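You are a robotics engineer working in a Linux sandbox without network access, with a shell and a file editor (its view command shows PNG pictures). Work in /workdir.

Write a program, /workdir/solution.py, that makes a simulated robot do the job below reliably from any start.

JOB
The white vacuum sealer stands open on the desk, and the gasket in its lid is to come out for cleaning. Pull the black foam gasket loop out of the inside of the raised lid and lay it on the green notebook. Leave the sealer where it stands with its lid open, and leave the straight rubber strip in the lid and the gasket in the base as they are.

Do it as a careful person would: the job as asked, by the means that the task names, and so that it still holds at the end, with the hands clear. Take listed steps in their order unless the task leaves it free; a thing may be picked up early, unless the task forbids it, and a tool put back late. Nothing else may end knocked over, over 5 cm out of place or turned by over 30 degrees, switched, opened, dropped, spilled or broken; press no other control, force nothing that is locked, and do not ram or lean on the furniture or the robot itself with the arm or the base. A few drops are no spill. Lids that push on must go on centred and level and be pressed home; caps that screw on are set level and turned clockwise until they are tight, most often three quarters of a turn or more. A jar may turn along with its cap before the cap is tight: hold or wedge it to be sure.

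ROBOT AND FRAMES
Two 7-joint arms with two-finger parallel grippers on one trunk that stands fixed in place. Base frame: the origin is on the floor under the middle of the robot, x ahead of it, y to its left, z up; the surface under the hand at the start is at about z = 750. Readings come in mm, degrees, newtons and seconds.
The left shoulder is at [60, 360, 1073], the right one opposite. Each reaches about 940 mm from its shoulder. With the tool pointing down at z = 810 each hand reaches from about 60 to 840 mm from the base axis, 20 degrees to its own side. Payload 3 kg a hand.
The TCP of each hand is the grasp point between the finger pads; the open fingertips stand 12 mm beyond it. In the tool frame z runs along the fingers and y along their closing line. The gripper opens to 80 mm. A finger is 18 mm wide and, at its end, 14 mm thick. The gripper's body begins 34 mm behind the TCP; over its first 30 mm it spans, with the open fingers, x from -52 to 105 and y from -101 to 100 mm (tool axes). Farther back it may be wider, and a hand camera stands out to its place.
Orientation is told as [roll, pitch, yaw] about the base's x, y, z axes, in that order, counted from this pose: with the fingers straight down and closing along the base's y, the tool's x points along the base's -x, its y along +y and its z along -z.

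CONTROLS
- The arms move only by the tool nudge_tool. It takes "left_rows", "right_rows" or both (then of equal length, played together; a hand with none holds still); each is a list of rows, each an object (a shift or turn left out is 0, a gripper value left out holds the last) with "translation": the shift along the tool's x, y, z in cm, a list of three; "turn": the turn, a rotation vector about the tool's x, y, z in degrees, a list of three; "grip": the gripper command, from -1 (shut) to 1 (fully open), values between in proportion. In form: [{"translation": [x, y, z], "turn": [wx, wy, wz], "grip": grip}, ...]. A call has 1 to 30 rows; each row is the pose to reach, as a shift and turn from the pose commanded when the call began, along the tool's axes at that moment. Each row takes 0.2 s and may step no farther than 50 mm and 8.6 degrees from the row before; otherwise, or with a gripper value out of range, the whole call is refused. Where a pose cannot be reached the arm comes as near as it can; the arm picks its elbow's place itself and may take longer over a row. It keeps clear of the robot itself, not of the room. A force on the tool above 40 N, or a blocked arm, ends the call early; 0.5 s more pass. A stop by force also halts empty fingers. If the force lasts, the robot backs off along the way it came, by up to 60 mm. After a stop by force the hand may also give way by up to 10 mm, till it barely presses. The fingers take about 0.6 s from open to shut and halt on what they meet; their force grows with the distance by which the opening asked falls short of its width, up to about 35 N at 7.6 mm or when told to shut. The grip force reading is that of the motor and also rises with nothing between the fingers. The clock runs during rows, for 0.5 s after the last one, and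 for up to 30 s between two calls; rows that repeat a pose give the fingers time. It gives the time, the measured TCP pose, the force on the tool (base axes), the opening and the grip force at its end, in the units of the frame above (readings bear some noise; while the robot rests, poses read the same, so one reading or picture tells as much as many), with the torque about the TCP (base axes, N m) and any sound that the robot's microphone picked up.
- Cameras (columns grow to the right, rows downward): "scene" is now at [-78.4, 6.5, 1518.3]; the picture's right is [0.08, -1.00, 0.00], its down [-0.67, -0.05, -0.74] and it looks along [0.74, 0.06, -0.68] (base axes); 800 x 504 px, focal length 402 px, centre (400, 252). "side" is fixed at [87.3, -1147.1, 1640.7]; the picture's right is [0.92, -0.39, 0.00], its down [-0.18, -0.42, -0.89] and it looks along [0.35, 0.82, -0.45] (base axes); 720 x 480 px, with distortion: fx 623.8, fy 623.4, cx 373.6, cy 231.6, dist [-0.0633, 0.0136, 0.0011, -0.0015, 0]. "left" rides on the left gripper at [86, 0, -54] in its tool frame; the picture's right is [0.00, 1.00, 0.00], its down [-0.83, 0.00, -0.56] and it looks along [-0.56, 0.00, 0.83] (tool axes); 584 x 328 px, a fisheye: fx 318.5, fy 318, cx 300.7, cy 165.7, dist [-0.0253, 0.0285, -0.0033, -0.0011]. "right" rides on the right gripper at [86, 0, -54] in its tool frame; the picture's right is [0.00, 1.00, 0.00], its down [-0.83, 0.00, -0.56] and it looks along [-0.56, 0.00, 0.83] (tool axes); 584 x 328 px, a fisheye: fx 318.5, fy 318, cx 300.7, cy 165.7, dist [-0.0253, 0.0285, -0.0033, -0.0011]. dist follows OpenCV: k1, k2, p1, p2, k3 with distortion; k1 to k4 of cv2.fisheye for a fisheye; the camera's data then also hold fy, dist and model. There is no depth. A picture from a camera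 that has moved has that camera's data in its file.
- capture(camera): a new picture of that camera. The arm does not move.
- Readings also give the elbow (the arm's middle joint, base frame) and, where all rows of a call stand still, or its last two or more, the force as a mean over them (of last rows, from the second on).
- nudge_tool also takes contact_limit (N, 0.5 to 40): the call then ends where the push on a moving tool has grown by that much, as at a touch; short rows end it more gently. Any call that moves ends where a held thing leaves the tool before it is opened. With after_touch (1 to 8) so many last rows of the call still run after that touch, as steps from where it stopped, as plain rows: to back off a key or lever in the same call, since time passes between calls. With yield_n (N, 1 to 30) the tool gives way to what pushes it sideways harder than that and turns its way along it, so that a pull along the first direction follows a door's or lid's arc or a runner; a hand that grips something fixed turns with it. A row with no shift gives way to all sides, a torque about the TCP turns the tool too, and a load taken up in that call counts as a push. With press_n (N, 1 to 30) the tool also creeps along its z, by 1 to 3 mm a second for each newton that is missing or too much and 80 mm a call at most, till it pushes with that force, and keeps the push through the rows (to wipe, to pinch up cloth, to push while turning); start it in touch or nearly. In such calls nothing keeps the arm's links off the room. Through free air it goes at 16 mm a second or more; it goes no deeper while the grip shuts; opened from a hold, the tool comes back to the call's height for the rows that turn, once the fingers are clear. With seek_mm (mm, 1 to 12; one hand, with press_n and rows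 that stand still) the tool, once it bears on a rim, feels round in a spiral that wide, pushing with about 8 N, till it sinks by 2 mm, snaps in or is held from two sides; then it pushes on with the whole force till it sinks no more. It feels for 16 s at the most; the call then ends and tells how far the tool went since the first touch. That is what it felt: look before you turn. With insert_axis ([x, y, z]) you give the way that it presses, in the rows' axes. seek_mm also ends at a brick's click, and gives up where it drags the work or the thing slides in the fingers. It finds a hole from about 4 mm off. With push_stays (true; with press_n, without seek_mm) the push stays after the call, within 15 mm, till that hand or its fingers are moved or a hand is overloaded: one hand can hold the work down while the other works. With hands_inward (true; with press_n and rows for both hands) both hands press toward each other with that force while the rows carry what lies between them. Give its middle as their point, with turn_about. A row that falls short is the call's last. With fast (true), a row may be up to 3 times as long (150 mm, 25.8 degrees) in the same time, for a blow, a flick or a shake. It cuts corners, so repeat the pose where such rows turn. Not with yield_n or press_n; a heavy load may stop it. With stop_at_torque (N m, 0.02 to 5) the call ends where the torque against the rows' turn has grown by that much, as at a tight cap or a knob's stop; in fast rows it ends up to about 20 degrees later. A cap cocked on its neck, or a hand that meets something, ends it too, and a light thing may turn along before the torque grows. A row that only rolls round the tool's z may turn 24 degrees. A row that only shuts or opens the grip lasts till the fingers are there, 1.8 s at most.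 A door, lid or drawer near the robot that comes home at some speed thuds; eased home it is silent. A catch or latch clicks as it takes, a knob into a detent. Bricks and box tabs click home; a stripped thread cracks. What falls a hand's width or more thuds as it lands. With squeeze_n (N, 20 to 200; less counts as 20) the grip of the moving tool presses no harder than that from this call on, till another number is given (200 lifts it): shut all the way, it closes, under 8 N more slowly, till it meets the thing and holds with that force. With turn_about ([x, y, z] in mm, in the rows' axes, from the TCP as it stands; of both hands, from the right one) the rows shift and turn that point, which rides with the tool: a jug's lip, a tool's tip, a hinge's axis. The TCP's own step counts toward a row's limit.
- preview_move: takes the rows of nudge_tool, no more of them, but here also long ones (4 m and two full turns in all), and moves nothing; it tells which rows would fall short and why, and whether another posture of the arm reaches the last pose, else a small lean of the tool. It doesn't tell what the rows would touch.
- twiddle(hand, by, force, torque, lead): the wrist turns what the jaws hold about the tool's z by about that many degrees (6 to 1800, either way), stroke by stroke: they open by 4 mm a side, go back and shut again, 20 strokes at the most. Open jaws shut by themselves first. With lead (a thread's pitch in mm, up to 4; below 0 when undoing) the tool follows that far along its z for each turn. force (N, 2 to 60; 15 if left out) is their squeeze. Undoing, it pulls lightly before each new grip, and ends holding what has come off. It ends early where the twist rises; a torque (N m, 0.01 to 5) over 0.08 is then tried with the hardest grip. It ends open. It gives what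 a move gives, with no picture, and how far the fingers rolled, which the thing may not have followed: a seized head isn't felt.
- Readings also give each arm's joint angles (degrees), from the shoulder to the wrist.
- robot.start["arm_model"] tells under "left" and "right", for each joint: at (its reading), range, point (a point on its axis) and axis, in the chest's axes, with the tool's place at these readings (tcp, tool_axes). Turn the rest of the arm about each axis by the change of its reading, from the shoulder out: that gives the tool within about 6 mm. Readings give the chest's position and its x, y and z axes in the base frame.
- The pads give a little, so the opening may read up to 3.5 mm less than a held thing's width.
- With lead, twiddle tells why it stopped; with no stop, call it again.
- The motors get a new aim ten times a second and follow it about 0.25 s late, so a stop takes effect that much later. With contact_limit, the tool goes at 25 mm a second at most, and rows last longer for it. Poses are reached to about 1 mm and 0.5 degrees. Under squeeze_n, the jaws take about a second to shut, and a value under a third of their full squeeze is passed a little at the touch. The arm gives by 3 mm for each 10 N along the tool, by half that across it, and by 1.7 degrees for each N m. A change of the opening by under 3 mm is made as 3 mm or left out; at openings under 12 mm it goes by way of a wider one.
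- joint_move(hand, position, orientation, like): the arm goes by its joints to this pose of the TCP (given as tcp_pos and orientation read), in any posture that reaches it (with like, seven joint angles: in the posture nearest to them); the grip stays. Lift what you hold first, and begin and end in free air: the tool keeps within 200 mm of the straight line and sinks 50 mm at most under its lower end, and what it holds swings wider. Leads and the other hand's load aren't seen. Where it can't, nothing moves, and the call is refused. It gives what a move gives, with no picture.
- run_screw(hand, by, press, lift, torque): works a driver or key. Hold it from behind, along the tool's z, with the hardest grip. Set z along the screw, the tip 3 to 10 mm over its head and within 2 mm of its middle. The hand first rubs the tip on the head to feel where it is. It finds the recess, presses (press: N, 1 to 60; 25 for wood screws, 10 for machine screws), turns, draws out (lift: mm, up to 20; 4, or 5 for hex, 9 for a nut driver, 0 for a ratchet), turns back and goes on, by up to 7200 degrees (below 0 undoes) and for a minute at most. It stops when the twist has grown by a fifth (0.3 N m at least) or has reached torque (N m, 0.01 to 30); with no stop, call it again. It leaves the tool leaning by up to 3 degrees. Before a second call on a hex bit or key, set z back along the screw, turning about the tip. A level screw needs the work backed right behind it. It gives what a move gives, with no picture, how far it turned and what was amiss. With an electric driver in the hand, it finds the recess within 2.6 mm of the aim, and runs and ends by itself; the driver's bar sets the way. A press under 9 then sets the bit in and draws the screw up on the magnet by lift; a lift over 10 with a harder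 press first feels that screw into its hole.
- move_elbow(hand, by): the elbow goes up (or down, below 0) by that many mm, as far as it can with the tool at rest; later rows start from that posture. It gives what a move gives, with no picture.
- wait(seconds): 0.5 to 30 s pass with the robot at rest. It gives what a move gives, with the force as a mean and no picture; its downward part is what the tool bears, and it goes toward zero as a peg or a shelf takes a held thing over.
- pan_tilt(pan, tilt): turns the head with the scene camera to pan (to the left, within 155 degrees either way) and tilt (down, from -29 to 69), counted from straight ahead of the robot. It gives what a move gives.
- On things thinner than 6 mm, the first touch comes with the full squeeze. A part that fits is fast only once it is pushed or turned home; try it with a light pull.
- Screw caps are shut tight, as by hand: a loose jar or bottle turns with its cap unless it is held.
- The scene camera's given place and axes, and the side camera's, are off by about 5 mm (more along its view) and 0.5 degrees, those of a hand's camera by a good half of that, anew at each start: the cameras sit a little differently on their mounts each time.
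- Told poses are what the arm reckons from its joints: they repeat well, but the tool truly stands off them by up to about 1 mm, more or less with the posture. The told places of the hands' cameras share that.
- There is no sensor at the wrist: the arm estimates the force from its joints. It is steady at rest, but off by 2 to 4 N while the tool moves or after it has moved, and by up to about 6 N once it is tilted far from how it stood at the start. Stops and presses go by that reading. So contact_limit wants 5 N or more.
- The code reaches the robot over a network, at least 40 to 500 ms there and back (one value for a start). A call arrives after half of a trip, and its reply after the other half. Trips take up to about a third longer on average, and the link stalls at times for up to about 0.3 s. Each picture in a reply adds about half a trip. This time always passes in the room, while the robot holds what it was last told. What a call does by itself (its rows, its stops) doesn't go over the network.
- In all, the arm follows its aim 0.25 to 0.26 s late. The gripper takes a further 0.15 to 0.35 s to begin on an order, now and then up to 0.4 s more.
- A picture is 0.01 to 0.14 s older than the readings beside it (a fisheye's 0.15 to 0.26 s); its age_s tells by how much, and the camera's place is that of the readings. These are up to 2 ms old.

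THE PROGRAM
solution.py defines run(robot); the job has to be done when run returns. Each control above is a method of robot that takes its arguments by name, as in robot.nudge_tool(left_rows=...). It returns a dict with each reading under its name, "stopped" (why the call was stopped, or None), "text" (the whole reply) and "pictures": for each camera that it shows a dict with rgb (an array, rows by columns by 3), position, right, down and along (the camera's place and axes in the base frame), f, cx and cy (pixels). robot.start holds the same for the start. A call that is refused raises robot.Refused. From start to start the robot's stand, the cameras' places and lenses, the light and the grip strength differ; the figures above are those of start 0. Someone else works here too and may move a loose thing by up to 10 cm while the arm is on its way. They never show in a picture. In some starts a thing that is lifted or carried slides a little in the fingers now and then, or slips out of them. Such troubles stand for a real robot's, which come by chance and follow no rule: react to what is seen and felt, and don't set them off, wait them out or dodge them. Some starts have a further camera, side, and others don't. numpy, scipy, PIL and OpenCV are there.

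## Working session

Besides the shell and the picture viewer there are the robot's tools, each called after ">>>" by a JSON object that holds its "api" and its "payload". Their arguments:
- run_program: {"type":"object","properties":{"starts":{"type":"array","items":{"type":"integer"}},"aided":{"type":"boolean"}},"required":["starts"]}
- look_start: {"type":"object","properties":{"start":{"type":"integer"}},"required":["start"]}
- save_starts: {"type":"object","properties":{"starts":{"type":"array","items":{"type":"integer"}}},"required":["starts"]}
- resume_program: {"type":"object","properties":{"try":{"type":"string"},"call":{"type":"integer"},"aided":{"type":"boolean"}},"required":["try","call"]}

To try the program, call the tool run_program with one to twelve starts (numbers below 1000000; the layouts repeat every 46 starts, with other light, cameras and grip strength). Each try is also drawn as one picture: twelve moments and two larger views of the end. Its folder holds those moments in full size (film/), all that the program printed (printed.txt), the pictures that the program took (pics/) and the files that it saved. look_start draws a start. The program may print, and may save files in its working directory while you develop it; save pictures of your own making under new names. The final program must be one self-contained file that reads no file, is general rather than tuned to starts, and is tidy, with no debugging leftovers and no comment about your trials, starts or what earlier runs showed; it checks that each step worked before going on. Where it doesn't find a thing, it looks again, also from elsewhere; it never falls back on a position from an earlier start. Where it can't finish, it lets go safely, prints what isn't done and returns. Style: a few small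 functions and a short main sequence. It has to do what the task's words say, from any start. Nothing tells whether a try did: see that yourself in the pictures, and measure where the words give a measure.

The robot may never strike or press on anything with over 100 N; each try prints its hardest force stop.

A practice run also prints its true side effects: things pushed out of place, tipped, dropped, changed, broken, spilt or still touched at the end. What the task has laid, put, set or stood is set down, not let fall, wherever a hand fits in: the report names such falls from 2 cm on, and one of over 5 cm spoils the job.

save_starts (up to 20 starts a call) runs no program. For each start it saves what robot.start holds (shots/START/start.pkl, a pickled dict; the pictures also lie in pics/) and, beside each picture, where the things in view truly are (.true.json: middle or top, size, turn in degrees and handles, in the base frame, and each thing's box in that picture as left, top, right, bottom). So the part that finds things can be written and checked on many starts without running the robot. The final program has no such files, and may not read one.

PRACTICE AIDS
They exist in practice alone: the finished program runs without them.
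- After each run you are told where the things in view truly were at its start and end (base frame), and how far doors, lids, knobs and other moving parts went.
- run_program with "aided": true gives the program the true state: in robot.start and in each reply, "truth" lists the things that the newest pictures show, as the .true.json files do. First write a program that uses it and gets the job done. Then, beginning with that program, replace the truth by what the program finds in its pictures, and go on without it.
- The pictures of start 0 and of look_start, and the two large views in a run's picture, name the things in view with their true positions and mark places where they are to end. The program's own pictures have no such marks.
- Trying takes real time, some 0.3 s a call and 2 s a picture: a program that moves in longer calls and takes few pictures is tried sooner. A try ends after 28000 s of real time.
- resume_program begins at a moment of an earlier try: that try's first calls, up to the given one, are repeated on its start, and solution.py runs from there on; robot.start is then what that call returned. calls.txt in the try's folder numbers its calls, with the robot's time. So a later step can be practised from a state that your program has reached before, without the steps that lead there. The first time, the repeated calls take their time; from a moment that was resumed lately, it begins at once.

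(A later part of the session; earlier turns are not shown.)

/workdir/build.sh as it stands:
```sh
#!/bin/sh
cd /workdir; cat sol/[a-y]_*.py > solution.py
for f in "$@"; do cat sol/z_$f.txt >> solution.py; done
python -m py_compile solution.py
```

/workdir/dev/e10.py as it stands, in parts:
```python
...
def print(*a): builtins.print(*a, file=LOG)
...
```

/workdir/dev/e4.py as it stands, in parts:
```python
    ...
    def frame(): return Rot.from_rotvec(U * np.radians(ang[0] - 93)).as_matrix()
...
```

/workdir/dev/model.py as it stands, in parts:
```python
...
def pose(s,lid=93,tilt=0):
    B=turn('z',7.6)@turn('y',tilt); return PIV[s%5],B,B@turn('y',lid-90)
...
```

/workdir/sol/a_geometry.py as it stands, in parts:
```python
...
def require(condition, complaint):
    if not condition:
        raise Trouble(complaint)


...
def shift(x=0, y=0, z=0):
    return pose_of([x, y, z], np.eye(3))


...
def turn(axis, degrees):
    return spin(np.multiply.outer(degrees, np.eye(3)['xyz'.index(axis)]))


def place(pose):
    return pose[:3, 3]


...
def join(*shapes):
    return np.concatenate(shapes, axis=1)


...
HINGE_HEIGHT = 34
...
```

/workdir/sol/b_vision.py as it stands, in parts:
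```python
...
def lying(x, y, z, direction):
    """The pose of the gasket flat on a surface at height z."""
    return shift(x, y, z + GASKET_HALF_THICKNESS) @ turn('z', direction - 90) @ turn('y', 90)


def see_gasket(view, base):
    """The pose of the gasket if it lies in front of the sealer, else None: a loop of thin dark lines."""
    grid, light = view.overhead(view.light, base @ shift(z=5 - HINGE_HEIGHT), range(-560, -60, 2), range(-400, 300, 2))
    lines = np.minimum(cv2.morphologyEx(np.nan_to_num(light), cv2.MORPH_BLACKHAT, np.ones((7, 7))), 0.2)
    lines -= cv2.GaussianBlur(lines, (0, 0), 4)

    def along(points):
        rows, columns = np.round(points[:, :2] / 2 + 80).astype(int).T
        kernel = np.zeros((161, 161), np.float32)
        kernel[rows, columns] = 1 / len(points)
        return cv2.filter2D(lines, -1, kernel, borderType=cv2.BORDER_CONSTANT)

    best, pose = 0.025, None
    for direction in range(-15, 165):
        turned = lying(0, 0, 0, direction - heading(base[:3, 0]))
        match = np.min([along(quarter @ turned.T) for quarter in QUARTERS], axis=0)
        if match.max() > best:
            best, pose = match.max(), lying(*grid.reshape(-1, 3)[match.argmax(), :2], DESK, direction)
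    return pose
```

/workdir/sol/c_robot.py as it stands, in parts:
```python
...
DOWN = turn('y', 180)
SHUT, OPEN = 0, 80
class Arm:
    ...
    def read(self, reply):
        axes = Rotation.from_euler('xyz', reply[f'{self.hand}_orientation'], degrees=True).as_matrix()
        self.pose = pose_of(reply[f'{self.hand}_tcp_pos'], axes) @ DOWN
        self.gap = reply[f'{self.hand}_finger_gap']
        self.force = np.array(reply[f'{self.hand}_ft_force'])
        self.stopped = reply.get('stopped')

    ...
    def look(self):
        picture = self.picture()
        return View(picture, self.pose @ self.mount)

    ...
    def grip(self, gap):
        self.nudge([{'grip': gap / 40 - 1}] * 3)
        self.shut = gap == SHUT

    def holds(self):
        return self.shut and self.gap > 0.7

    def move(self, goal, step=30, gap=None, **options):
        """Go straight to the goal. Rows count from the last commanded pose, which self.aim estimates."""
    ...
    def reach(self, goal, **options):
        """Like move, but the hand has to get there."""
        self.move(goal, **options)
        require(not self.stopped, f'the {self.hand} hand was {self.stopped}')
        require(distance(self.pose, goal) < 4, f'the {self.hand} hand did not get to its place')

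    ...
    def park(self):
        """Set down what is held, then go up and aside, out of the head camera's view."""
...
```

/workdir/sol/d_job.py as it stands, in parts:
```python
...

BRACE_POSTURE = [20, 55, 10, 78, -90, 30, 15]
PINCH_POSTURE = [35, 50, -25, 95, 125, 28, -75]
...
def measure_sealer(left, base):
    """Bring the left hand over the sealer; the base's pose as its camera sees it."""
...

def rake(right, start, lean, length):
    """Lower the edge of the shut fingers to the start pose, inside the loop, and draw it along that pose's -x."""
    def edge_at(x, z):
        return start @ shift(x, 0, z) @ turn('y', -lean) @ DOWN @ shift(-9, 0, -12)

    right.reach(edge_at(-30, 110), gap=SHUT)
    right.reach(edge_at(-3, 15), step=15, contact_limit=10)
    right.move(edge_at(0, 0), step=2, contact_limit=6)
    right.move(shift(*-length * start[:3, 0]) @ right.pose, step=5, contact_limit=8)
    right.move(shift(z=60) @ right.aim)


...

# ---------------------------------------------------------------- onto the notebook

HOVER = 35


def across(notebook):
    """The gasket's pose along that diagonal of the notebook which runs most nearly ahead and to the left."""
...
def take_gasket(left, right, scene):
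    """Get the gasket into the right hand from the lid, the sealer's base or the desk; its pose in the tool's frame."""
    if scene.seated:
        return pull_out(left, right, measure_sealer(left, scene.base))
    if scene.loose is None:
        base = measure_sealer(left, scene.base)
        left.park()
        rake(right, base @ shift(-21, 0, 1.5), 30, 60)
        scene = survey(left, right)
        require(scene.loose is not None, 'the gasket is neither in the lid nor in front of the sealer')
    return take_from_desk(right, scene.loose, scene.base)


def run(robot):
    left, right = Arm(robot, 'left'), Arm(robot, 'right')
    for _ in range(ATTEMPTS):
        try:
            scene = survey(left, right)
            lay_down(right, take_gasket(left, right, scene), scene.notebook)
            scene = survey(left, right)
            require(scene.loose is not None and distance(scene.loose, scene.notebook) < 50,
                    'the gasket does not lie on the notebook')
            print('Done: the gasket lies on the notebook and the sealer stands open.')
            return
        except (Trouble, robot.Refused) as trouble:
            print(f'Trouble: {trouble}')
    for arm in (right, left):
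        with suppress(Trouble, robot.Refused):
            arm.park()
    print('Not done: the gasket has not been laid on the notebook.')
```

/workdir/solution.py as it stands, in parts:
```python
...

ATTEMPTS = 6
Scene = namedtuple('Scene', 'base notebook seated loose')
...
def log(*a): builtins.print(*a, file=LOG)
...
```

>>> {"api": "run_program", "payload": {"starts": [24,25,26], "aided": true}}

```text
start 24: the program ran to its end; ended at 172 s after 85 calls; force stops 0; side effects: none; picture: runs/021_start24/film.png
truly, at the start (base frame, mm): sealer lid middle [813.0, 18.0, 815.0], turned to 93.0 degrees (shut 0.0, open 93.0); escape key middle [712.0, 387.0, 861.0], slid to -0.0 (shut 0.0, open 3.0); function one key middle [733.0, 355.0, 861.0], slid to -0.0 (shut 0.0, open 3.0); function two key middle [743.0, 339.0, 861.0], slid to -0.0 (shut 0.0, open 3.0); grave key middle [708.0, 384.0, 840.0], slid to -0.0 (shut 0.0, open 3.0); function three key middle [753.0, 323.0, 861.0], slid to -0.0 (shut 0.0, open 3.0); one key middle [718.0, 368.0, 840.0], slid to -0.0 (shut 0.0, open 3.0); two key middle [728.0, 352.0, 840.0], slid to -0.0 (shut 0.0, open 3.0); three key middle [738.0, 336.0, 840.0], slid to -0.0 (shut 0.0, open 3.0); function four key middle [763.0, 307.0, 861.0], slid to -0.0 (shut 0.0, open 3.0); tab key middle [707.0, 378.0, 822.0], slid to -0.0 (shut 0.0, open 3.0); four key middle [749.0, 320.0, 840.0], slid to -0.0 (shut 0.0, open 3.0); q key middle [719.0, 358.0, 822.0], slid to -0.0 (shut 0.0, open 3.0); w key middle [730.0, 342.0, 822.0], slid to -0.0 (shut 0.0, open 3.0); five key middle [759.0, 304.0, 840.0], slid to -0.0 (shut 0.0, open 3.0); function five key middle [778.0, 283.0, 861.0], slid to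 -0.0 (shut 0.0, open 3.0)
truly, at the end (base frame, mm): sealer lid middle [817.0, 18.0, 813.0], turned to 100.0 degrees (shut 0.0, open 93.0); new sealing strip length middle [550.0, -474.0, 753.0], turned to -0.0 degrees (shut 0.0, open 50.0); escape key middle [712.0, 387.0, 861.0], slid to -0.0 (shut 0.0, open 3.0); pink mouse left button middle [620.0, 389.0, 774.0], slid to -0.0 (shut 0.0, open 1.0); grave key middle [708.0, 384.0, 840.0], slid to -0.0 (shut 0.0, open 3.0); new sealing strip length middle [550.0, -516.0, 753.0], turned to -0.0 degrees (shut 0.0, open 50.0); pink mouse middle [629.0, 355.0, 769.0], turned -8.0 degrees; pink mouse right button middle [648.0, 385.0, 774.0], slid to -0.0 (shut 0.0, open 1.0); one key middle [718.0, 368.0, 840.0], slid to -0.0 (shut 0.0, open 3.0); function one key middle [733.0, 355.0, 861.0], slid to -0.0 (shut 0.0, open 3.0); tab key middle [707.0, 378.0, 822.0], slid to -0.0 (shut 0.0, open 3.0); new sealing strip length middle [550.0, -558.0, 753.0], turned to 0.0 degrees (shut 0.0, open 50.0); two key middle [728.0, 352.0, 840.0], slid to -0.0 (shut 0.0, open 3.0); round mouse mat middle [618.0, 317.0, 751.0], turned -90.0 degrees; function two key middle [743.0, 339.0, 861.0], slid to -0.0 (shut 0.0, open 3.0); steel screw dish middle [612.0, -515.0, 760.0], turned -90.0 degrees
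truly, parts that move: sealer lid turns from 0 (shut) to 93 (open) degrees: 93 at the start, 93 to 100 on the way, 100 at the end; escape key slides from 0 (shut) to 3 (open) mm: -0 at the start, -0 to -0 on the way, -0 at the end; function one key slides from 0 (shut) to 3 (open) mm: -0 at the start, -0 to -0 on the way, -0 at the end; function two key slides from 0 (shut) to 3 (open) mm: -0 at the start, -0 to -0 on the way, -0 at the end; grave key slides from 0 (shut) to 3 (open) mm: -0 at the start, -0 to -0 on the way, -0 at the end; function three key slides from 0 (shut) to 3 (open) mm: -0 at the start, -0 to -0 on the way, -0 at the end; one key slides from 0 (shut) to 3 (open) mm: -0 at the start, -0 to -0 on the way, -0 at the end; two key slides from 0 (shut) to 3 (open) mm: -0 at the start, -0 to -0 on the way, -0 at the end
Trouble: the gasket slipped out of the fingers
Trouble: the gasket is still too near the sealer
Done: the gasket lies on the notebook and the sealer stands open.

start 25: the program ran to its end; ended at 498 s after 202 calls; force stops 0; side effects: none; picture: runs/021_start25/film.png
truly, at the start (base frame, mm): sealer lid middle [763.0, 18.0, 815.0], turned to 93.0 degrees (shut 0.0, open 93.0); function three key middle [703.0, 323.0, 861.0], slid to -0.0 (shut 0.0, open 3.0); function two key middle [693.0, 339.0, 861.0], slid to -0.0 (shut 0.0, open 3.0); function four key middle [713.0, 307.0, 861.0], slid to -0.0 (shut 0.0, open 3.0); function one key middle [683.0, 355.0, 861.0], slid to -0.0 (shut 0.0, open 3.0); function five key middle [728.0, 283.0, 861.0], slid to -0.0 (shut 0.0, open 3.0); four key middle [699.0, 320.0, 840.0], slid to -0.0 (shut 0.0, open 3.0); three key middle [688.0, 336.0, 840.0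], slid to -0.0 (shut 0.0, open 3.0); escape key middle [662.0, 387.0, 861.0], slid to -0.0 (shut 0.0, open 3.0); function six key middle [738.0, 267.0, 861.0], slid to -0.0 (shut 0.0, open 3.0); five key middle [709.0, 304.0, 840.0], slid to -0.0 (shut 0.0, open 3.0); two key middle [678.0, 352.0, 840.0], slid to -0.0 (shut 0.0, open 3.0); six key middle [719.0, 288.0, 840.0], slid to -0.0 (shut 0.0, open 3.0); one key middle [668.0, 368.0, 840.0], slid to -0.0 (shut 0.0, open 3.0); function seven key middle [749.0, 250.0, 861.0], slid to -0.0 (shut 0.0, open 3.0); seven key middle [729.0, 272.0, 840.0], slid to -0.0 (shut 0.0, open 3.0)
truly, at the end (base frame, mm): sealer lid middle [761.0, 16.0, 813.0], turned to 100.0 degrees (shut 0.0, open 93.0); escape key middle [662.0, 387.0, 861.0], slid to -0.0 (shut 0.0, open 3.0); grave key middle [658.0, 384.0, 840.0], slid to -0.0 (shut 0.0, open 3.0); pink mouse left button middle [570.0, 389.0, 774.0], slid to -0.0 (shut 0.0, open 1.0); function one key middle [683.0, 355.0, 861.0], slid to -0.0 (shut 0.0, open 3.0); one key middle [668.0, 368.0, 840.0], slid to -0.0 (shut 0.0, open 3.0); tab key middle [657.0, 378.0, 822.0], slid to -0.0 (shut 0.0, open 3.0); new sealing strip length middle [500.0, -474.0, 753.0], turned to -0.0 degrees (shut 0.0, open 50.0); pink mouse right button middle [598.0, 385.0, 774.0], slid to -0.0 (shut 0.0, open 1.0); function two key middle [693.0, 339.0, 861.0], slid to -0.0 (shut 0.0, open 3.0); two key middle [678.0, 352.0, 840.0], slid to -0.0 (shut 0.0, open 3.0); pink mouse middle [579.0, 355.0, 769.0], turned -8.0 degrees; q key middle [669.0, 358.0, 822.0], slid to -0.0 (shut 0.0, open 3.0); caps lock key middle [654.0, 374.0, 803.0], slid to -0.0 (shut 0.0, open 3.0); new sealing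 strip length middle [500.0, -516.0, 753.0], turned to -0.0 degrees (shut 0.0, open 50.0); three key middle [688.0, 336.0, 840.0], slid to -0.0 (shut 0.0, open 3.0)
truly, parts that move: sealer lid turns from 0 (shut) to 93 (open) degrees: 93 at the start, 93 to 100 on the way, 100 at the end; function three key slides from 0 (shut) to 3 (open) mm: -0 at the start, -0 to -0 on the way, -0 at the end; function two key slides from 0 (shut) to 3 (open) mm: -0 at the start, -0 to -0 on the way, -0 at the end; function four key slides from 0 (shut) to 3 (open) mm: -0 at the start, -0 to -0 on the way, -0 at the end; function one key slides from 0 (shut) to 3 (open) mm: -0 at the start, -0 to -0 on the way, -0 at the end; function five key slides from 0 (shut) to 3 (open) mm: -0 at the start, -0 to -0 on the way, -0 at the end; four key slides from 0 (shut) to 3 (open) mm: -0 at the start, -0 to -0 on the way, -0 at the end; three key slides from 0 (shut) to 3 (open) mm: -0 at the start, -0 to -0 on the way, -0 at the end
Trouble: the gasket slipped out of the fingers
Trouble: the gasket is neither in the lid nor in front of the sealer
Trouble: the gasket is neither in the lid nor in front of the sealer
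Trouble: the gasket is neither in the lid nor in front of the sealer
Trouble: the gasket is neither in the lid nor in front of the sealer
Trouble: the gasket is neither in the lid nor in front of the sealer
Not done: the gasket has not been laid on the notebook.

start 26: the program ran to its end; ended at 189 s after 93 calls; force stops 0; side effects: none; picture: runs/021_start26/film.png
truly, at the start (base frame, mm): sealer lid middle [813.0, -32.0, 815.0], turned to 93.0 degrees (shut 0.0, open 93.0); function three key middle [753.0, 273.0, 861.0], slid to -0.0 (shut 0.0, open 3.0); function four key middle [763.0, 257.0, 861.0], slid to -0.0 (shut 0.0, open 3.0); function two key middle [743.0, 289.0, 861.0], slid to -0.0 (shut 0.0, open 3.0); function five key middle [778.0, 233.0, 861.0], slid to -0.0 (shut 0.0, open 3.0); function one key middle [732.0, 305.0, 861.0], slid to -0.0 (shut 0.0, open 3.0); function six key middle [788.0, 217.0, 861.0], slid to -0.0 (shut 0.0, open 3.0); four key middle [749.0, 270.0, 840.0], slid to -0.0 (shut 0.0, open 3.0); five key middle [759.0, 254.0, 840.0], slid to -0.0 (shut 0.0, open 3.0); function seven key middle [799.0, 201.0, 861.0], slid to -0.0 (shut 0.0, open 3.0); three key middle [738.0, 286.0, 840.0], slid to -0.0 (shut 0.0, open 3.0); escape key middle [712.0, 337.0, 861.0], slid to -0.0 (shut 0.0, open 3.0); six key middle [769.0, 238.0, 840.0], slid to -0.0 (shut 0.0, open 3.0); stained hand towel middle [870.0, 198.0, 1013.0], its own corners [[749.0, 337.0, 898.0], [942.0, 31.0, 894.0], [973.0, 50.0, 846.0], [786.0, 354.0, 842.0]], 10% lying open; two key middle [728.0, 302.0, 840.0], slid to -0.0 (shut 0.0, open 3.0); seven key middle [779.0, 222.0, 840.0], slid to -0.0 (shut 0.0, open 3.0)
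truly, at the end (base frame, mm): sealer lid middle [817.0, -32.0, 813.0], turned to 100.0 degrees (shut 0.0, open 93.0); escape key middle [712.0, 337.0, 861.0], slid to -0.0 (shut 0.0, open 3.0); pink mouse left button middle [620.0, 339.0, 774.0], slid to -0.0 (shut 0.0, open 1.0); new sealing strip length middle [550.0, -524.0, 753.0], turned to -0.0 degrees (shut 0.0, open 50.0); grave key middle [708.0, 334.0, 840.0], slid to -0.0 (shut 0.0, open 3.0); pink mouse right button middle [647.0, 335.0, 774.0], slid to -0.0 (shut 0.0, open 1.0); one key middle [718.0, 318.0, 840.0], slid to -0.0 (shut 0.0, open 3.0); pink mouse middle [629.0, 305.0, 769.0], turned -8.0 degrees; tab key middle [707.0, 328.0, 822.0], slid to -0.0 (shut 0.0, open 3.0); function one key middle [732.0, 305.0, 861.0], slid to -0.0 (shut 0.0, open 3.0); new sealing strip length middle [550.0, -566.0, 753.0], turned to -0.0 degrees (shut 0.0, open 50.0); two key middle [728.0, 302.0, 840.0], slid to -0.0 (shut 0.0, open 3.0); caps lock key middle [704.0, 324.0, 803.0], slid to -0.0 (shut 0.0, open 3.0); q key middle [719.0, 308.0, 822.0], slid to -0.0 (shut 0.0, open 3.0); function two key middle [743.0, 289.0, 861.0], slid to -0.0 (shut 0.0, open 3.0); round mouse mat middle [617.0, 267.0, 751.0], turned -90.0 degrees
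truly, parts that move: sealer lid turns from 0 (shut) to 93 (open) degrees: 93 at the start, 93 to 100 on the way, 100 at the end; function three key slides from 0 (shut) to 3 (open) mm: -0 at the start, -0 to -0 on the way, -0 at the end; function four key slides from 0 (shut) to 3 (open) mm: -0 at the start, -0 to -0 on the way, -0 at the end; function two key slides from 0 (shut) to 3 (open) mm: -0 at the start, -0 to -0 on the way, -0 at the end; function five key slides from 0 (shut) to 3 (open) mm: -0 at the start, -0 to -0 on the way, -0 at the end; function one key slides from 0 (shut) to 3 (open) mm: -0 at the start, -0 to -0 on the way, -0 at the end; function six key slides from 0 (shut) to 3 (open) mm: -0 at the start, -0 to -0 on the way, -0 at the end; four key slides from 0 (shut) to 3 (open) mm: -0 at the start, -0 to -0 on the way, -0 at the end
Trouble: the gasket slipped out of the fingers
Done: the gasket lies on the notebook and the sealer stands open.
```

```bash
cd /workdir && cat > dev/tail.py <<'P'
import sys,re
# tail.py run from-pattern [max lines]
L=open(f'/workdir/runs/{sys.argv[1]}/log.txt').read().split('\n')
i=next(k for k,l in enumerate(L) if sys.argv[2] in l); n=int(sys.argv[3]) if len(sys.argv)>3 else 60
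out=[];last=None
for l in L[i:]:
    if l.startswith('     T'):
        T=[t for t in eval(l[7:]) if t[0]!='notebook']; s=' '.join(f"{t[0][0]}{[int(v) for v in t[1]]} {t[2]:.0f}/{t[3]}" for t in sorted(T))
        if s and s!=last and out: out[-1]+='  <'+s+'>'
        last=s; continue
    if l.startswith(('   fit ','   match')): continue
    l=re.sub(r' q \[.*?\]','',l); l=re.sub(r'stopped in row (\d+).*',r'STOP\1',l); l=re.sub(r' +',' ',l)
    out.append(l.strip())
print('\n'.join(out[:n]))
P
python dev/tail.py 021_start24 "test drop" 62; echo; python dev/tail.py 021_start25 "test drop" 50
```

```text
PRINT test drop 30
r 52.0 [ 752.8 -134.1 813.5] F [2.1 2.5 3.3] gap 11.9  <u[724, 7, 753] -82/180 v[770, 12, 768] -82/0>
r 53.7 [ 752.8 -134. 813.5] F [2.1 2.5 3.4] gap 0.0
PRINT Trouble: the gasket slipped out of the fingers
r 55.4 [ 752.7 -134.3 950.1] F [2.2 1.7 2.9] gap 79.9
r 58.6 [ 450.1 -399.9 1050.4] F [0.8 0.8 1.3] gap 79.9
l 59.9 [688.8 14.3 954.5] F [ 1.2 0.3 -0.4] gap 79.9
l 62.6 [ 449.7 399.8 1050.4] F [1.5 0. 0.7] gap 79.9
fit_sealer [805.6 8.5 784. ] rv[0. 0. 7.8] lid 6.9 0.24
see_gasket [725. 7.5 753. ] 98
r 75.7 [665.4 -0.9 888.1] F [ 0.8 -1.7 1.2] gap 79.9
r 76.8 [664.9 -0.9 888.1] F [ 1.4 -1.4 0.7] gap 79.9
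see_gasket [717.1 6.4 753. ] 98
r 82.1 [690.3 2.3 876.2] F [1. 1.3 2.6] gap 0.0
r 86.7 [715.9 6.9 779.9] F [0.6 0.2 3.4] gap 0.0
r 89.2 [719.3 6.8 769.5] F [0.7 0.1 4.8] gap 0.0 STOP8
r 91.9 [672.1 -0.4 768. ] F [1.3 0. 2.1] gap 0.0  <u[725, 7, 753] -82/180 v[770, 12, 768] -82/0>
r 93.1 [671.3 0.1 827.8] F [ 0.5 -0.1 2.2] gap 0.0
r 94.6 [622.4 -6. 887.9] F [-0.1 0.4 1.1] gap 79.9
r 95.8 [622.8 -6.1 888.2] F [0.7 0.9 1.4] gap 79.9
see_gasket [716.8 8.4 753. ] 98
PRINT Trouble: the gasket is still too near the sealer
r 100.7 [623. -6.6 950.2] F [ 1.7 -0.7 1.2] gap 79.9
r 103.1 [ 450. -400.5 1050.3] F [1.1 0.7 2.1] gap 79.9
fit_sealer [805.5 8.6 784. ] rv[0. 0. 7.8] lid 7.4 0.24
see_gasket [725.2 5.6 753. ] 98
r 115.8 [666.1 -3.3 888.4] F [0.4 0.2 1.5] gap 79.9
r 117.0 [665.5 -3.2 887.6] F [0.6 0.7 1.2] gap 79.9
see_gasket [720.4 11. 753. ] 99
r 122.0 [692.7 6.9 874.9] F [0.3 1. 3. ] gap 0.0
r 126.7 [719.4 11.4 780.4] F [0.5 0.5 2.4] gap 0.0
r 128.9 [722.7 11.6 765.8] F [ 0.8 -0.1 3.7] gap 0.0
r 131.8 [671.5 3.1 765.6] F [2.4 0.1 3.9] gap 0.0  <u[675, 0, 753] -81/180 v[770, 12, 768] -82/0>
r 133.0 [671.1 4.1 826.4] F [1.1 0.7 0.7] gap 0.0
r 134.5 [623.6 -4.5 887.2] F [1.7 0.2 0.6] gap 79.9
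r 135.6 [623.7 -3.9 887.9] F [1.4 0.2 0.9] gap 79.9
see_gasket [671.1 2.2 753. ] 100
r 143.7 [671.2 2. 872. ] F [1.3 0. 0.2] gap 54.8
r 147.7 [671.1 2.5 787.9] F [1.1 0.6 1.9] gap 54.8
r 150.6 [671.6 2.4 762.7] F [1.7 0.6 1.8] gap 54.8 STOP10
r 151.5 [671.6 2.4 764. ] F [1.6 0.9 0.8] gap 54.8
r 153.2 [671.6 2.3 764.1] F [1.7 0.4 1.3] gap 14.3  <u[673, 0, 753] -81/179 v[770, 12, 768] -82/0>
r 154.6 [671.5 2. 799. ] F [1.2 0.6 1.3] gap 14.3  <u[673, 0, 788] -81/179 v[770, 12, 768] -82/0>
r 158.1 [ 544.4 -130.5 811.1] F [1.1 1.6 1. ] gap 14.3  <u[544, -132, 800] -148/179 v[770, 12, 768] -82/0>
r 159.2 [ 544.5 -130.7 810.9] F [0.8 1.9 1.1] gap 14.3
r 160.9 [ 539.3 -123.5 789.9] F [ 0.2 -0.1 0.9] gap 14.3  <u[539, -125, 779] -148/180 v[770, 12, 768] -82/0>
r 162.4 [ 540. -123.7 777.2] F [-0.2 0.6 2.2] gap 14.3  <u[540, -125, 766] -148/180 v[770, 12, 768] -82/0>
r 164.1 [ 540. -123.6 776. ] F [-0.6 0.8 1. ] gap 22.7
r 165.9 [ 539.3 -123.9 834.1] F [0.1 0. 1.5] gap 22.7  <u[540, -125, 825] -148/180 v[770, 12, 768] -82/0>
r 167.4 [ 539.2 -123.2 949.7] F [ 0.6 -0.8 1.1] gap 79.9  <u[540, -124, 766] -147/180 v[770, 12, 768] -82/0>
r 169.2 [ 449.3 -400. 1049.6] F [0.1 0.6 1.2] gap 79.9
fit_sealer [805.5 8.3 784. ] rv[0. 0. 7.8] lid 7.0 0.23
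see_gasket [ 550.5 -133.7 753. ] 32
PRINT Done: the gasket lies on the notebook and the sealer stands open.


PRINT test drop 50
r 60.4 [ 685.5 -136.6 817.5] F [-0.8 0.6 0.4] gap 12.2  <u[723, 15, 786] -82/0 v[720, 12, 768] -82/0>
r 63.0 [ 685.7 -136.7 818.6] F [-1. 0.7 0.3] gap 0.0
PRINT Trouble: the gasket slipped out of the fingers
r 64.9 [ 685.5 -137.3 949.8] F [-1.6 1.7 -0.8] gap 80.2
r 68.8 [ 449.6 -400.4 1049.9] F [-1. 0.8 0.6] gap 80.2
l 70.2 [639.2 16.6 954.8] F [-3.6 -1.9 2.1] gap 80.2
l 73.2 [ 449.7 399.8 1050.3] F [-0.5 -1.9 1.1] gap 80.2
fit_sealer [768.2 20.4 784. ] rv[0. 0. 7.4] lid 6.9 0.33
see_gasket False
see_gasket False
see_gasket False
l 100.3 [668.8 17.4 925. ] F [-3.1 -1.3 1.6] gap 80.2
l 101.7 [668.8 17.6 924.1] F [-2.4 -0.4 1.6] gap 80.2
fit_sealer [750.7 2.3 784. ] rv[0. 0. 7.4] lid 9.7 0.28
l 105.0 [696.1 4.7 854.3] F [-2.2 -2.6 2.9] gap 60.0
l 106.3 [696. 5. 854.2] F [-1.6 -2.7 3.1] gap 60.0
fit_sealer [750.5 2.7 784.2] rv[0.2 0.1 7.5] lid 9.5 0.25
l 109.9 [696. 5.3 950.3] F [-1.7 -3.1 0.4] gap 80.2
l 112.8 [ 450. 399.9 1050.4] F [-1.3 -1.5 0.2] gap 80.2
r 117.9 [702.2 -4.6 910.6] F [-2.2 0.1 -0.8] gap 0.0
r 123.5 [728.3 0.1 816.2] F [-1.1 0.7 1.5] gap 0.0
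r 125.9 [731.8 0.5 801.7] F [0.1 0.5 3.1] gap 0.0  <u[723, 16, 786] -82/2 v[720, 12, 768] -82/0>
r 128.1 [710. -2.3 804.5] F [1.3 2.1 1.4] gap 0.0 STOP7  <u[715, 14, 791] -83/28 v[718, 12, 768] -83/0>
r 129.5 [710. -2.6 864.5] F [-0.3 0.7 -0.9] gap 0.0  <u[718, 15, 786] -83/0 v[718, 12, 768] -83/0>
r 130.9 [709.7 -2.6 949.6] F [-0.5 -0.4 0.5] gap 80.2
r 133.8 [ 449.4 -399.8 1049.6] F [-0.5 0.4 -1.1] gap 80.2
fit_sealer [766.6 19. 784. ] rv[0. 0. 7.1] lid 7.7 0.31
see_gasket False
see_gasket False
see_gasket False
PRINT Trouble: the gasket is neither in the lid nor in front of the sealer
fit_sealer [766.5 19.1 784. ] rv[0. 0. 7.] lid 7.6 0.31
see_gasket False
see_gasket False
see_gasket False
l 186.1 [667.2 16.9 924.8] F [-1.3 -1.9 1.8] gap 80.2
l 187.4 [667.2 17.1 924.7] F [-1.3 -1.9 1.5] gap 80.2
fit_sealer [746.6 22.3 784. ] rv[0. 0. 7.] lid 9.6 0.29
l 190.8 [691.9 25.9 854.5] F [-2. -1.6 1.1] gap 60.0
l 192.2 [691.6 25.9 854.1] F [-1. -0.6 0.3] gap 60.0
fit_sealer [746.7 22.4 784.3] rv[0.3 0.1 7.2] lid 9.3 0.27
l 196.0 [692.1 25.4 949.1] F [-3.1 -1.2 0. ] gap 80.2
l 198.9 [ 450. 400.3 1050.6] F [ 0.3 -2. 0.9] gap 80.2
r 203.2 [698.2 16.2 910.4] F [-1.4 0. 1.2] gap 0.0
r 208.0 [724.5 19.7 815.6] F [-1.9 0.6 1.3] gap 0.0
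r 210.5 [728.1 19.7 802.1] F [0.1 1. 3.1] gap 0.0  <u[720, 15, 788] -83/20 v[718, 12, 768] -83/0>
r 213.8 [668.5 12.2 802.3] F [-1.4 0.4 -0.1] gap 0.0  <u[718, 15, 786] -83/0 v[718, 11, 768] -83/0>
r 215.2 [667.9 11.5 861.1] F [-0.8 1.6 0.4] gap 0.0
r 216.6 [668.1 11.8 949.2] F [-0.9 0.1 -0.7] gap 79.4
```

```bash
cd /workdir && python - <<'P'
d=open('sol/d_job.py').read()
a=d.index('def rake(right'); b=d.index('# ---------------------------------------------------------------- onto the notebook')
d=d[:a]+'''def edge_at(pose, lean):
    """The tool's pose with the fingertips' lower edge at this pose, leaning toward its -x."""
    return pose @ turn('y', -lean) @ DOWN @ shift(-9, 0, -12)


def grasp_and_lift(right, gasket):
    """Shut the fingers on the gasket and lift it; its pose in the tool's frame."""
    right.grip(SHUT)
    require(right.holds(), 'the fingers missed the gasket')
    held = inv(right.pose) @ gasket
    right.move(shift(z=HOVER) @ right.aim, step=10)
    require(right.holds(), 'the gasket slipped out of the fingers')
    return held


def take_from_base(right, base):
    """With one finger in its loop, draw the gasket against the heating strip and pinch its tip lengthwise."""
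    end = base @ shift(-23, -148)
    right.reach(edge_at(end @ shift(-30, 0, 110), 25), gap=60)
    right.reach(edge_at(end @ shift(z=15), 25), step=15, contact_limit=10)
    right.move(edge_at(end @ shift(z=1.5), 25), step=2, contact_limit=8)
    right.move(edge_at(end @ shift(-9, 0, 1), 25), step=1)
    return grasp_and_lift(right, base @ lying(-29, 0, -1, 90))


def measure_loose_gasket(right, gasket, base):
    """The gasket's pose as the hand's camera sees it from above."""
    right.reach(gasket @ turn('y', -90) @ shift(-45, 0, 135) @ DOWN, gap=OPEN)
    gasket = see_gasket(right.look(), base)
    require(gasket is not None, "the hand's camera does not find the gasket")
    return gasket


def rake(right, gasket, length):
    """With the shut fingers in its loop, draw the gasket over the desk toward the robot."""
    loop = gasket @ turn('y', -90) @ shift(-1, 0, -1.5)
    right.reach(edge_at(loop @ shift(-20, 0, 110), 16), gap=SHUT)
    right.reach(edge_at(loop @ shift(z=18), 16), step=15, contact_limit=10)
    right.move(edge_at(loop, 16), step=2, contact_limit=9)
    right.move(edge_at(loop @ shift(-length), 16), step=5, contact_limit=9)
    right.move(shift(z=60) @ right.aim)


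def take_from_desk(right, gasket, base):
    """Take the gasket by its middle, after drawing it away from the sealer if the hand needs room."""
    gasket = measure_loose_gasket(right, gasket, base)
    lacking = place(inv(base) @ gasket)[0] + 122
    if lacking > 0:
        rake(right, gasket, lacking + 14)
        gasket = measure_loose_gasket(right, shift(*-lacking * base[:3, 0]) @ gasket, base)
        require(place(inv(base) @ gasket)[0] < -118, 'the gasket is still too near the sealer')
    grasp = gasket @ turn('y', -90) @ turn('z', 90) @ shift(z=9) @ DOWN
    right.reach(shift(z=110) @ grasp, gap=55)
    right.reach(shift(z=26) @ grasp, contact_limit=10)
    right.move(shift(z=-4) @ grasp, step=3, contact_limit=8)
    right.move(shift(z=1.5) @ right.pose)
    return grasp_and_lift(right, shift(z=right.pose[2, 3] - grasp[2, 3] - 1) @ gasket)


'''+d[b:]
a=d.index("    if scene.loose is None:\n"); b=d.index('def run(')
d=d[:a]+'''    if scene.loose is not None:
        return take_from_desk(right, scene.loose, scene.base)
    base = measure_sealer(left, scene.base)
    left.park()
    return take_from_base(right, base)


'''+d[b:]
d=d.replace("HOVER = 35\n\n\n","")
d=d.replace("BRACE_POSTURE = [","HOVER = 35\nBRACE_POSTURE = [")
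open('sol/d_job.py','w').write(d)
v=open('sol/b_vision.py').read().replace("shift(z=5 - HINGE_HEIGHT)","shift(z=3 - HINGE_HEIGHT)")
open('sol/b_vision.py','w').write(v)
P
grep -n "nudge_tool\|joint_move" runs/021_start25/calls.txt | sed -n 18,32p; ./build.sh debug
```

```text
29:29 54.8 s nudge_tool
30:30 56.6 s nudge_tool
31:31 58.7 s nudge_tool
32:32 60.4 s nudge_tool
33:33 63.0 s nudge_tool
34:34 64.9 s nudge_tool
35:35 68.8 s joint_move
36:36 70.2 s nudge_tool
37:37 73.2 s joint_move
47:47 100.3 s joint_move
50:50 105.0 s nudge_tool
53:53 109.9 s nudge_tool
54:54 112.8 s joint_move
55:55 117.9 s nudge_tool
56:56 123.5 s nudge_tool
```

```bash
cd /workdir && cat >> sol/z_debug.txt <<'P'
_run = run
def run(robot):
    for hand in ('left', 'right'):
        if hand not in robot.start.setdefault('pictures', {}):
            robot.start['pictures'][hand] = robot.capture(camera=hand)['pictures'][hand]
    _run(robot)
P
./build.sh debug; sed -i 's/^ATTEMPTS = 6/ATTEMPTS = 2/' solution.py
```

```text
(no output)
```

>>> {"api": "resume_program", "payload": {"try": "021_start25", "call": 37, "aided": true}}

```text
start 25: the program ran to its end; ended at 192 s after 51 calls; force stops 0; side effects: none; picture: runs/022_start25/film.png
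truly, at the start (base frame, mm): sealer lid middle [763.0, 18.0, 815.0], turned to 93.0 degrees (shut 0.0, open 93.0); function three key middle [703.0, 323.0, 861.0], slid to -0.0 (shut 0.0, open 3.0); function two key middle [693.0, 339.0, 861.0], slid to -0.0 (shut 0.0, open 3.0); function four key middle [713.0, 307.0, 861.0], slid to -0.0 (shut 0.0, open 3.0); function one key middle [683.0, 355.0, 861.0], slid to -0.0 (shut 0.0, open 3.0); function five key middle [728.0, 283.0, 861.0], slid to -0.0 (shut 0.0, open 3.0); four key middle [699.0, 320.0, 840.0], slid to -0.0 (shut 0.0, open 3.0); three key middle [688.0, 336.0, 840.0], slid to -0.0 (shut 0.0, open 3.0); escape key middle [662.0, 387.0, 861.0], slid to -0.0 (shut 0.0, open 3.0); function six key middle [738.0, 267.0, 861.0], slid to -0.0 (shut 0.0, open 3.0); five key middle [709.0, 304.0, 840.0], slid to -0.0 (shut 0.0, open 3.0); two key middle [678.0, 352.0, 840.0], slid to -0.0 (shut 0.0, open 3.0); six key middle [719.0, 288.0, 840.0], slid to -0.0 (shut 0.0, open 3.0); one key middle [668.0, 368.0, 840.0], slid to -0.0 (shut 0.0, open 3.0); function seven key middle [749.0, 250.0, 861.0], slid to -0.0 (shut 0.0, open 3.0); seven key middle [729.0, 272.0, 840.0], slid to -0.0 (shut 0.0, open 3.0)
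truly, at the end (base frame, mm): sealer lid middle [767.0, 18.0, 813.0], turned to 100.0 degrees (shut 0.0, open 93.0); escape key middle [662.0, 387.0, 861.0], slid to -0.0 (shut 0.0, open 3.0); grave key middle [658.0, 384.0, 840.0], slid to -0.0 (shut 0.0, open 3.0); pink mouse left button middle [570.0, 389.0, 774.0], slid to -0.0 (shut 0.0, open 1.0); function one key middle [683.0, 355.0, 861.0], slid to -0.0 (shut 0.0, open 3.0); one key middle [668.0, 368.0, 840.0], slid to -0.0 (shut 0.0, open 3.0); tab key middle [657.0, 378.0, 822.0], slid to -0.0 (shut 0.0, open 3.0); new sealing strip length middle [500.0, -474.0, 753.0], turned to -0.0 degrees (shut 0.0, open 50.0); pink mouse right button middle [598.0, 385.0, 774.0], slid to -0.0 (shut 0.0, open 1.0); function two key middle [693.0, 339.0, 861.0], slid to -0.0 (shut 0.0, open 3.0); two key middle [678.0, 352.0, 840.0], slid to -0.0 (shut 0.0, open 3.0); pink mouse middle [579.0, 355.0, 769.0], turned -8.0 degrees; q key middle [669.0, 358.0, 822.0], slid to -0.0 (shut 0.0, open 3.0); caps lock key middle [654.0, 374.0, 803.0], slid to -0.0 (shut 0.0, open 3.0); new sealing strip length middle [500.0, -516.0, 753.0], turned to -0.0 degrees (shut 0.0, open 50.0); three key middle [688.0, 336.0, 840.0], slid to -0.0 (shut 0.0, open 3.0)
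truly, parts that move: sealer lid turns from 0 (shut) to 93 (open) degrees: 93 at the start, 93 to 100 on the way, 100 at the end; function three key slides from 0 (shut) to 3 (open) mm: -0 at the start, -0 to -0 on the way, -0 at the end; function two key slides from 0 (shut) to 3 (open) mm: -0 at the start, -0 to -0 on the way, -0 at the end; function four key slides from 0 (shut) to 3 (open) mm: -0 at the start, -0 to -0 on the way, -0 at the end; function one key slides from 0 (shut) to 3 (open) mm: -0 at the start, -0 to -0 on the way, -0 at the end; function five key slides from 0 (shut) to 3 (open) mm: -0 at the start, -0 to -0 on the way, -0 at the end; four key slides from 0 (shut) to 3 (open) mm: -0 at the start, -0 to -0 on the way, -0 at the end; three key slides from 0 (shut) to 3 (open) mm: -0 at the start, -0 to -0 on the way, -0 at the end
Trouble: the gasket slipped out of the fingers
Done: the gasket lies on the notebook and the sealer stands open.
```

```bash
cd /workdir && python dev/tail.py 022_start25 "fit_sealer" 75; cat runs/022_start25/printed.txt
```

```text
fit_sealer [768.5 20.2 784. ] rv[0. 0. 7.4] lid 6.7 0.33
see_gasket False
see_gasket False
see_gasket False
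l 103.0 [669.9 17. 924.1] F [-1.3 -2.1 2.5] gap 80.2  <u[723, 15, 786] -82/0 v[720, 12, 768] -82/0>
l 104.4 [669.8 17. 924.1] F [-1.7 -1.8 2.7] gap 80.2
fit_sealer [750.5 5.9 783.7] rv[0. 0. 6.9] lid 9.4 0.26
l 108.0 [696.2 9. 853.8] F [-1.5 -3.1 1.2] gap 60.0
l 109.3 [696.1 9.2 854. ] F [-1.5 -3.2 1.4] gap 60.0
fit_sealer [750.6 4.5 783.9] rv[0.6 0.1 7.3] lid 9.2 0.25
l 113.1 [696. 9.7 949.6] F [-2.5 -2.7 -0.5] gap 80.2
l 116.0 [ 449.9 400.1 1050.1] F [-1.7 -2.4 0.5] gap 80.2
r 119.9 [ 720. -149.3 906.3] F [-0.3 0.5 0.5] gap 60.0
r 124.7 [ 749.6 -145.5 811.9] F [-0.1 0.5 0.2] gap 60.0
r 127.0 [ 749.9 -145. 800.2] F [-0.3 1.5 2.1] gap 60.0  <u[723, 15, 786] -82/2 v[720, 12, 768] -82/0>
r 129.9 [ 740.5 -146.3 797.3] F [-0.3 0.5 0.3] gap 60.0  <u[722, 15, 786] -83/0 v[720, 12, 768] -82/0>
r 131.9 [ 741. -146.2 798.5] F [-0.6 -0.3 2.7] gap 9.5  <u[713, -2, 793] -78/3 v[720, 12, 768] -82/0>
r 133.2 [ 740.2 -146.5 821. ] F [-0.7 0.9 -0.8] gap 0.0 STOP3  <v[720, 12, 768] -82/0>
PRINT Trouble: the gasket slipped out of the fingers
r 135.0 [ 739.7 -146.7 949. ] F [-0.3 1.1 -1. ] gap 80.2
r 137.7 [ 450.4 -400.1 1050.3] F [-0.7 0.3 -0.6] gap 80.2
fit_sealer [767.9 20.3 784. ] rv[0. 0. 7.5] lid 7.8 0.27
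see_gasket [ 540.6 -229.6 753. ] 74
r 151.2 [ 497.6 -216.2 888.2] F [-0.7 -0.4 0.5] gap 80.2  <u[516, -233, 763] 78/176>
r 152.5 [ 497.5 -216.7 888.2] F [-0.9 -0.4 0.1] gap 80.2
see_gasket [ 525.1 -219.5 753. ] 75
r 161.6 [ 525.6 -220.2 872.1] F [-1.6 1. 0.1] gap 55.1
r 165.8 [ 525.2 -219.4 787.8] F [-0.6 0.1 -0.4] gap 55.1  <u[516, -233, 763] 78/176 v[720, 12, 768] -82/0>
r 168.8 [ 524.7 -220.2 762.2] F [-0.7 1. 0.7] gap 55.1 STOP10
r 169.9 [ 524.5 -220. 763.2] F [-1. 0.8 0.1] gap 55.1
r 171.8 [ 524.4 -220. 763.2] F [-1. 1. 0.4] gap 14.4  <u[521, -234, 764] 75/176 v[720, 12, 768] -82/0>
r 173.4 [ 524.6 -219.9 799. ] F [-1.1 0. -0.4] gap 14.4  <u[521, -234, 799] 75/176>
r 176.1 [ 503.6 -118.5 810.6] F [-0.9 0.9 -0.4] gap 14.4  <u[491, -126, 811] 33/176 v[720, 12, 768] -82/0>
r 177.5 [ 503.5 -118.4 810.5] F [-0.8 1.2 -0.9] gap 14.4
r 179.6 [ 491.4 -125.1 789.9] F [-1.1 0.2 0. ] gap 14.4  <u[479, -133, 790] 32/176 v[720, 12, 768] -82/0>
r 181.3 [ 492. -125. 777.] F [-0.7 0.4 0.1] gap 14.4  <u[480, -133, 777] 32/176 v[720, 12, 768] -82/0>
r 182.9 [ 491.9 -125. 777.1] F [-0.9 0.5 0.1] gap 22.8  <u[480, -132, 766] 32/180 v[720, 12, 768] -82/0>
r 185.0 [ 491.3 -124.7 835.1] F [-0.8 0.1 -0.7] gap 22.8  <u[479, -132, 824] 32/180 v[720, 12, 768] -82/0>
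r 187.1 [ 491.1 -125.2 950.3] F [-1.1 0.4 0.4] gap 79.8  <u[481, -132, 766] 32/180>
r 189.1 [ 449.8 -400.3 1050.1] F [-0.7 0.6 0. ] gap 79.8
fit_sealer [767.8 20.1 784. ] rv[0. 0. 7.4] lid 7.4 0.27
see_gasket [ 504.8 -128.9 753. ] 32
PRINT Done: the gasket lies on the notebook and the sealer stands open.

Trouble: the gasket slipped out of the fingers
Done: the gasket lies on the notebook and the sealer stands open.
```

View /workdir/runs/022_start25/film.png

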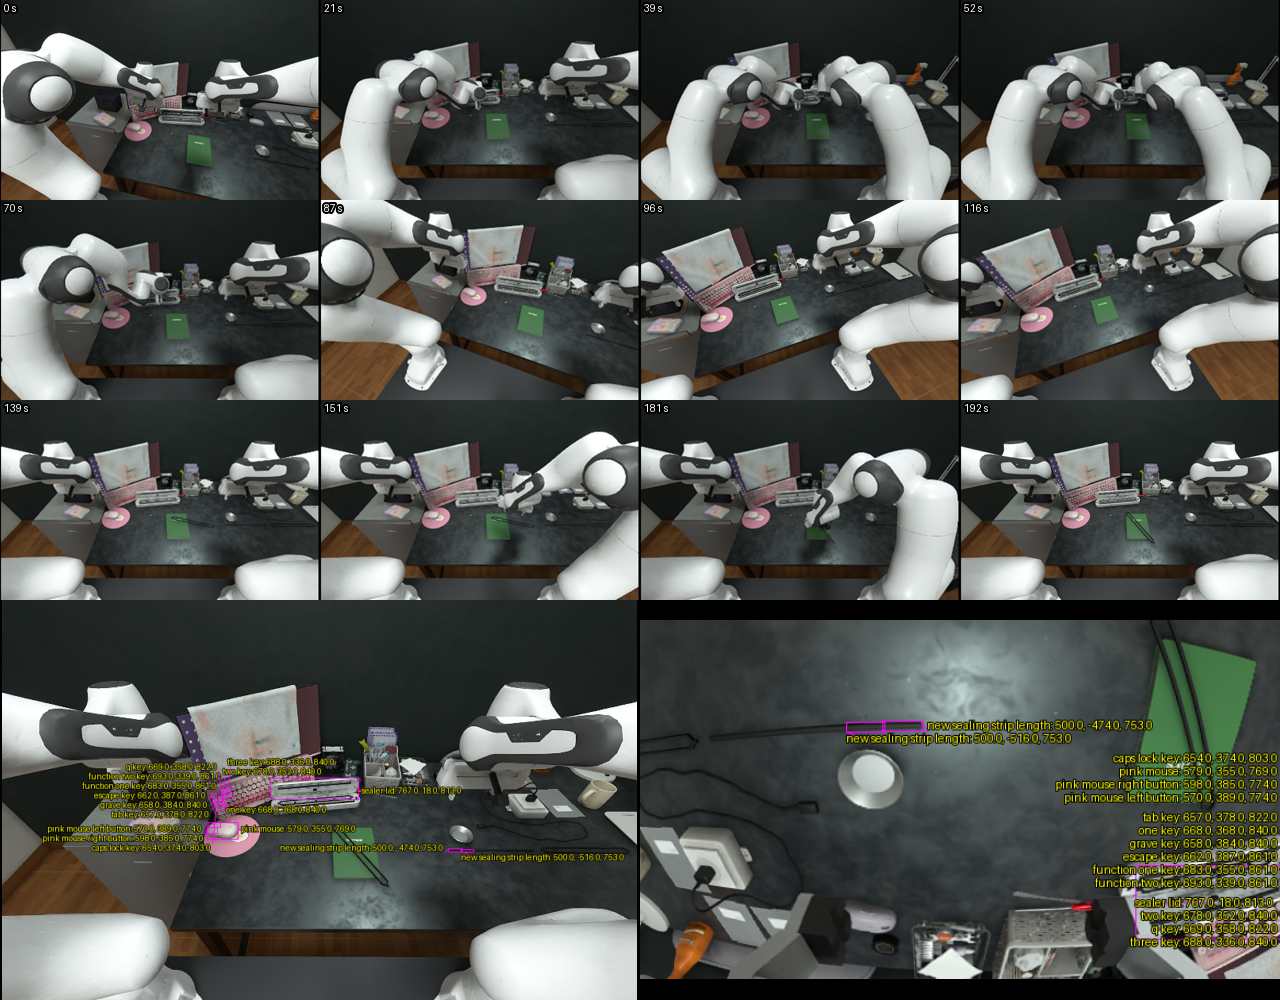

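```bash
cd /workdir && python - <<'P'
d=open('sol/d_job.py').read()
a=d.index('def take_from_base'); b=d.index('def measure_loose_gasket')
d=d[:a]+'''def take_from_base(right, base):
    """Line the gasket up against the heating strip with one finger in its loop, then pinch its slanting end."""
    end = base @ shift(-23, -148)
    right.reach(edge_at(end @ shift(-30, 0, 110), 25), gap=60)
    right.reach(edge_at(end @ shift(z=15), 25), step=15, contact_limit=10)
    right.move(edge_at(end @ shift(z=1.5), 25), step=2, contact_limit=8)
    right.move(edge_at(end @ shift(-9, 0, 1), 25), step=1)
    right.grip(16)
    right.move(edge_at(end @ shift(-12, 5, 1) @ turn('z', -32), 25), step=0.5)
    return grasp_and_lift(right, base @ lying(-29, 0, -1, 90))


'''+d[b:]
open('sol/d_job.py','w').write(d)
P
./build.sh debug; sed -i 's/^ATTEMPTS = 6/ATTEMPTS = 1/' solution.py
```

```text
(no output)
```

>>> {"api": "resume_program", "payload": {"try": "021_start25", "call": 37, "aided": true}}

```text
start 25: the program ran to its end; ended at 170 s after 44 calls; force stops 0; side effects: none; picture: runs/023_start25/film.png
truly, at the start (base frame, mm): sealer lid middle [763.0, 18.0, 815.0], turned to 93.0 degrees (shut 0.0, open 93.0); function three key middle [703.0, 323.0, 861.0], slid to -0.0 (shut 0.0, open 3.0); function two key middle [693.0, 339.0, 861.0], slid to -0.0 (shut 0.0, open 3.0); function four key middle [713.0, 307.0, 861.0], slid to -0.0 (shut 0.0, open 3.0); function one key middle [683.0, 355.0, 861.0], slid to -0.0 (shut 0.0, open 3.0); function five key middle [728.0, 283.0, 861.0], slid to -0.0 (shut 0.0, open 3.0); four key middle [699.0, 320.0, 840.0], slid to -0.0 (shut 0.0, open 3.0); three key middle [688.0, 336.0, 840.0], slid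 to -0.0 (shut 0.0, open 3.0); escape key middle [662.0, 387.0, 861.0], slid to -0.0 (shut 0.0, open 3.0); function six key middle [738.0, 267.0, 861.0], slid to -0.0 (shut 0.0, open 3.0); five key middle [709.0, 304.0, 840.0], slid to -0.0 (shut 0.0, open 3.0); two key middle [678.0, 352.0, 840.0], slid to -0.0 (shut 0.0, open 3.0); six key middle [719.0, 288.0, 840.0], slid to -0.0 (shut 0.0, open 3.0); one key middle [668.0, 368.0, 840.0], slid to -0.0 (shut 0.0, open 3.0); function seven key middle [749.0, 250.0, 861.0], slid to -0.0 (shut 0.0, open 3.0); seven key middle [729.0, 272.0, 840.0], slid to -0.0 (shut 0.0, open 3.0)
truly, at the end (base frame, mm): sealer lid middle [767.0, 18.0, 813.0], turned to 99.9 degrees (shut 0.0, open 93.0); escape key middle [662.0, 387.0, 861.0], slid to -0.0 (shut 0.0, open 3.0); grave key middle [658.0, 384.0, 840.0], slid to -0.0 (shut 0.0, open 3.0); pink mouse left button middle [570.0, 389.0, 774.0], slid to -0.0 (shut 0.0, open 1.0); function one key middle [683.0, 355.0, 861.0], slid to -0.0 (shut 0.0, open 3.0); one key middle [668.0, 368.0, 840.0], slid to -0.0 (shut 0.0, open 3.0); tab key middle [657.0, 378.0, 822.0], slid to -0.0 (shut 0.0, open 3.0); new sealing strip length middle [500.0, -474.0, 753.0], turned to -0.0 degrees (shut 0.0, open 50.0); pink mouse right button middle [598.0, 385.0, 774.0], slid to -0.0 (shut 0.0, open 1.0); function two key middle [693.0, 339.0, 861.0], slid to -0.0 (shut 0.0, open 3.0); two key middle [678.0, 352.0, 840.0], slid to -0.0 (shut 0.0, open 3.0); pink mouse middle [579.0, 355.0, 769.0], turned -8.0 degrees; q key middle [669.0, 358.0, 822.0], slid to -0.0 (shut 0.0, open 3.0); caps lock key middle [654.0, 374.0, 803.0], slid to -0.0 (shut 0.0, open 3.0); new sealing strip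 length middle [500.0, -516.0, 753.0], turned to -0.0 degrees (shut 0.0, open 50.0); three key middle [688.0, 336.0, 840.0], slid to -0.0 (shut 0.0, open 3.0)
truly, parts that move: sealer lid turns from 0 (shut) to 93 (open) degrees: 93 at the start, 93 to 100 on the way, 99.9 at the end; function three key slides from 0 (shut) to 3 (open) mm: -0 at the start, -0 to -0 on the way, -0 at the end; function two key slides from 0 (shut) to 3 (open) mm: -0 at the start, -0 to -0 on the way, -0 at the end; function four key slides from 0 (shut) to 3 (open) mm: -0 at the start, -0 to -0 on the way, -0 at the end; function one key slides from 0 (shut) to 3 (open) mm: -0 at the start, -0 to -0 on the way, -0 at the end; function five key slides from 0 (shut) to 3 (open) mm: -0 at the start, -0 to -0 on the way, -0 at the end; four key slides from 0 (shut) to 3 (open) mm: -0 at the start, -0 to -0 on the way, -0 at the end; three key slides from 0 (shut) to 3 (open) mm: -0 at the start, -0 to -0 on the way, -0 at the end
Trouble: the notebook is no longer in sight
Not done: the gasket has not been laid on the notebook.
```

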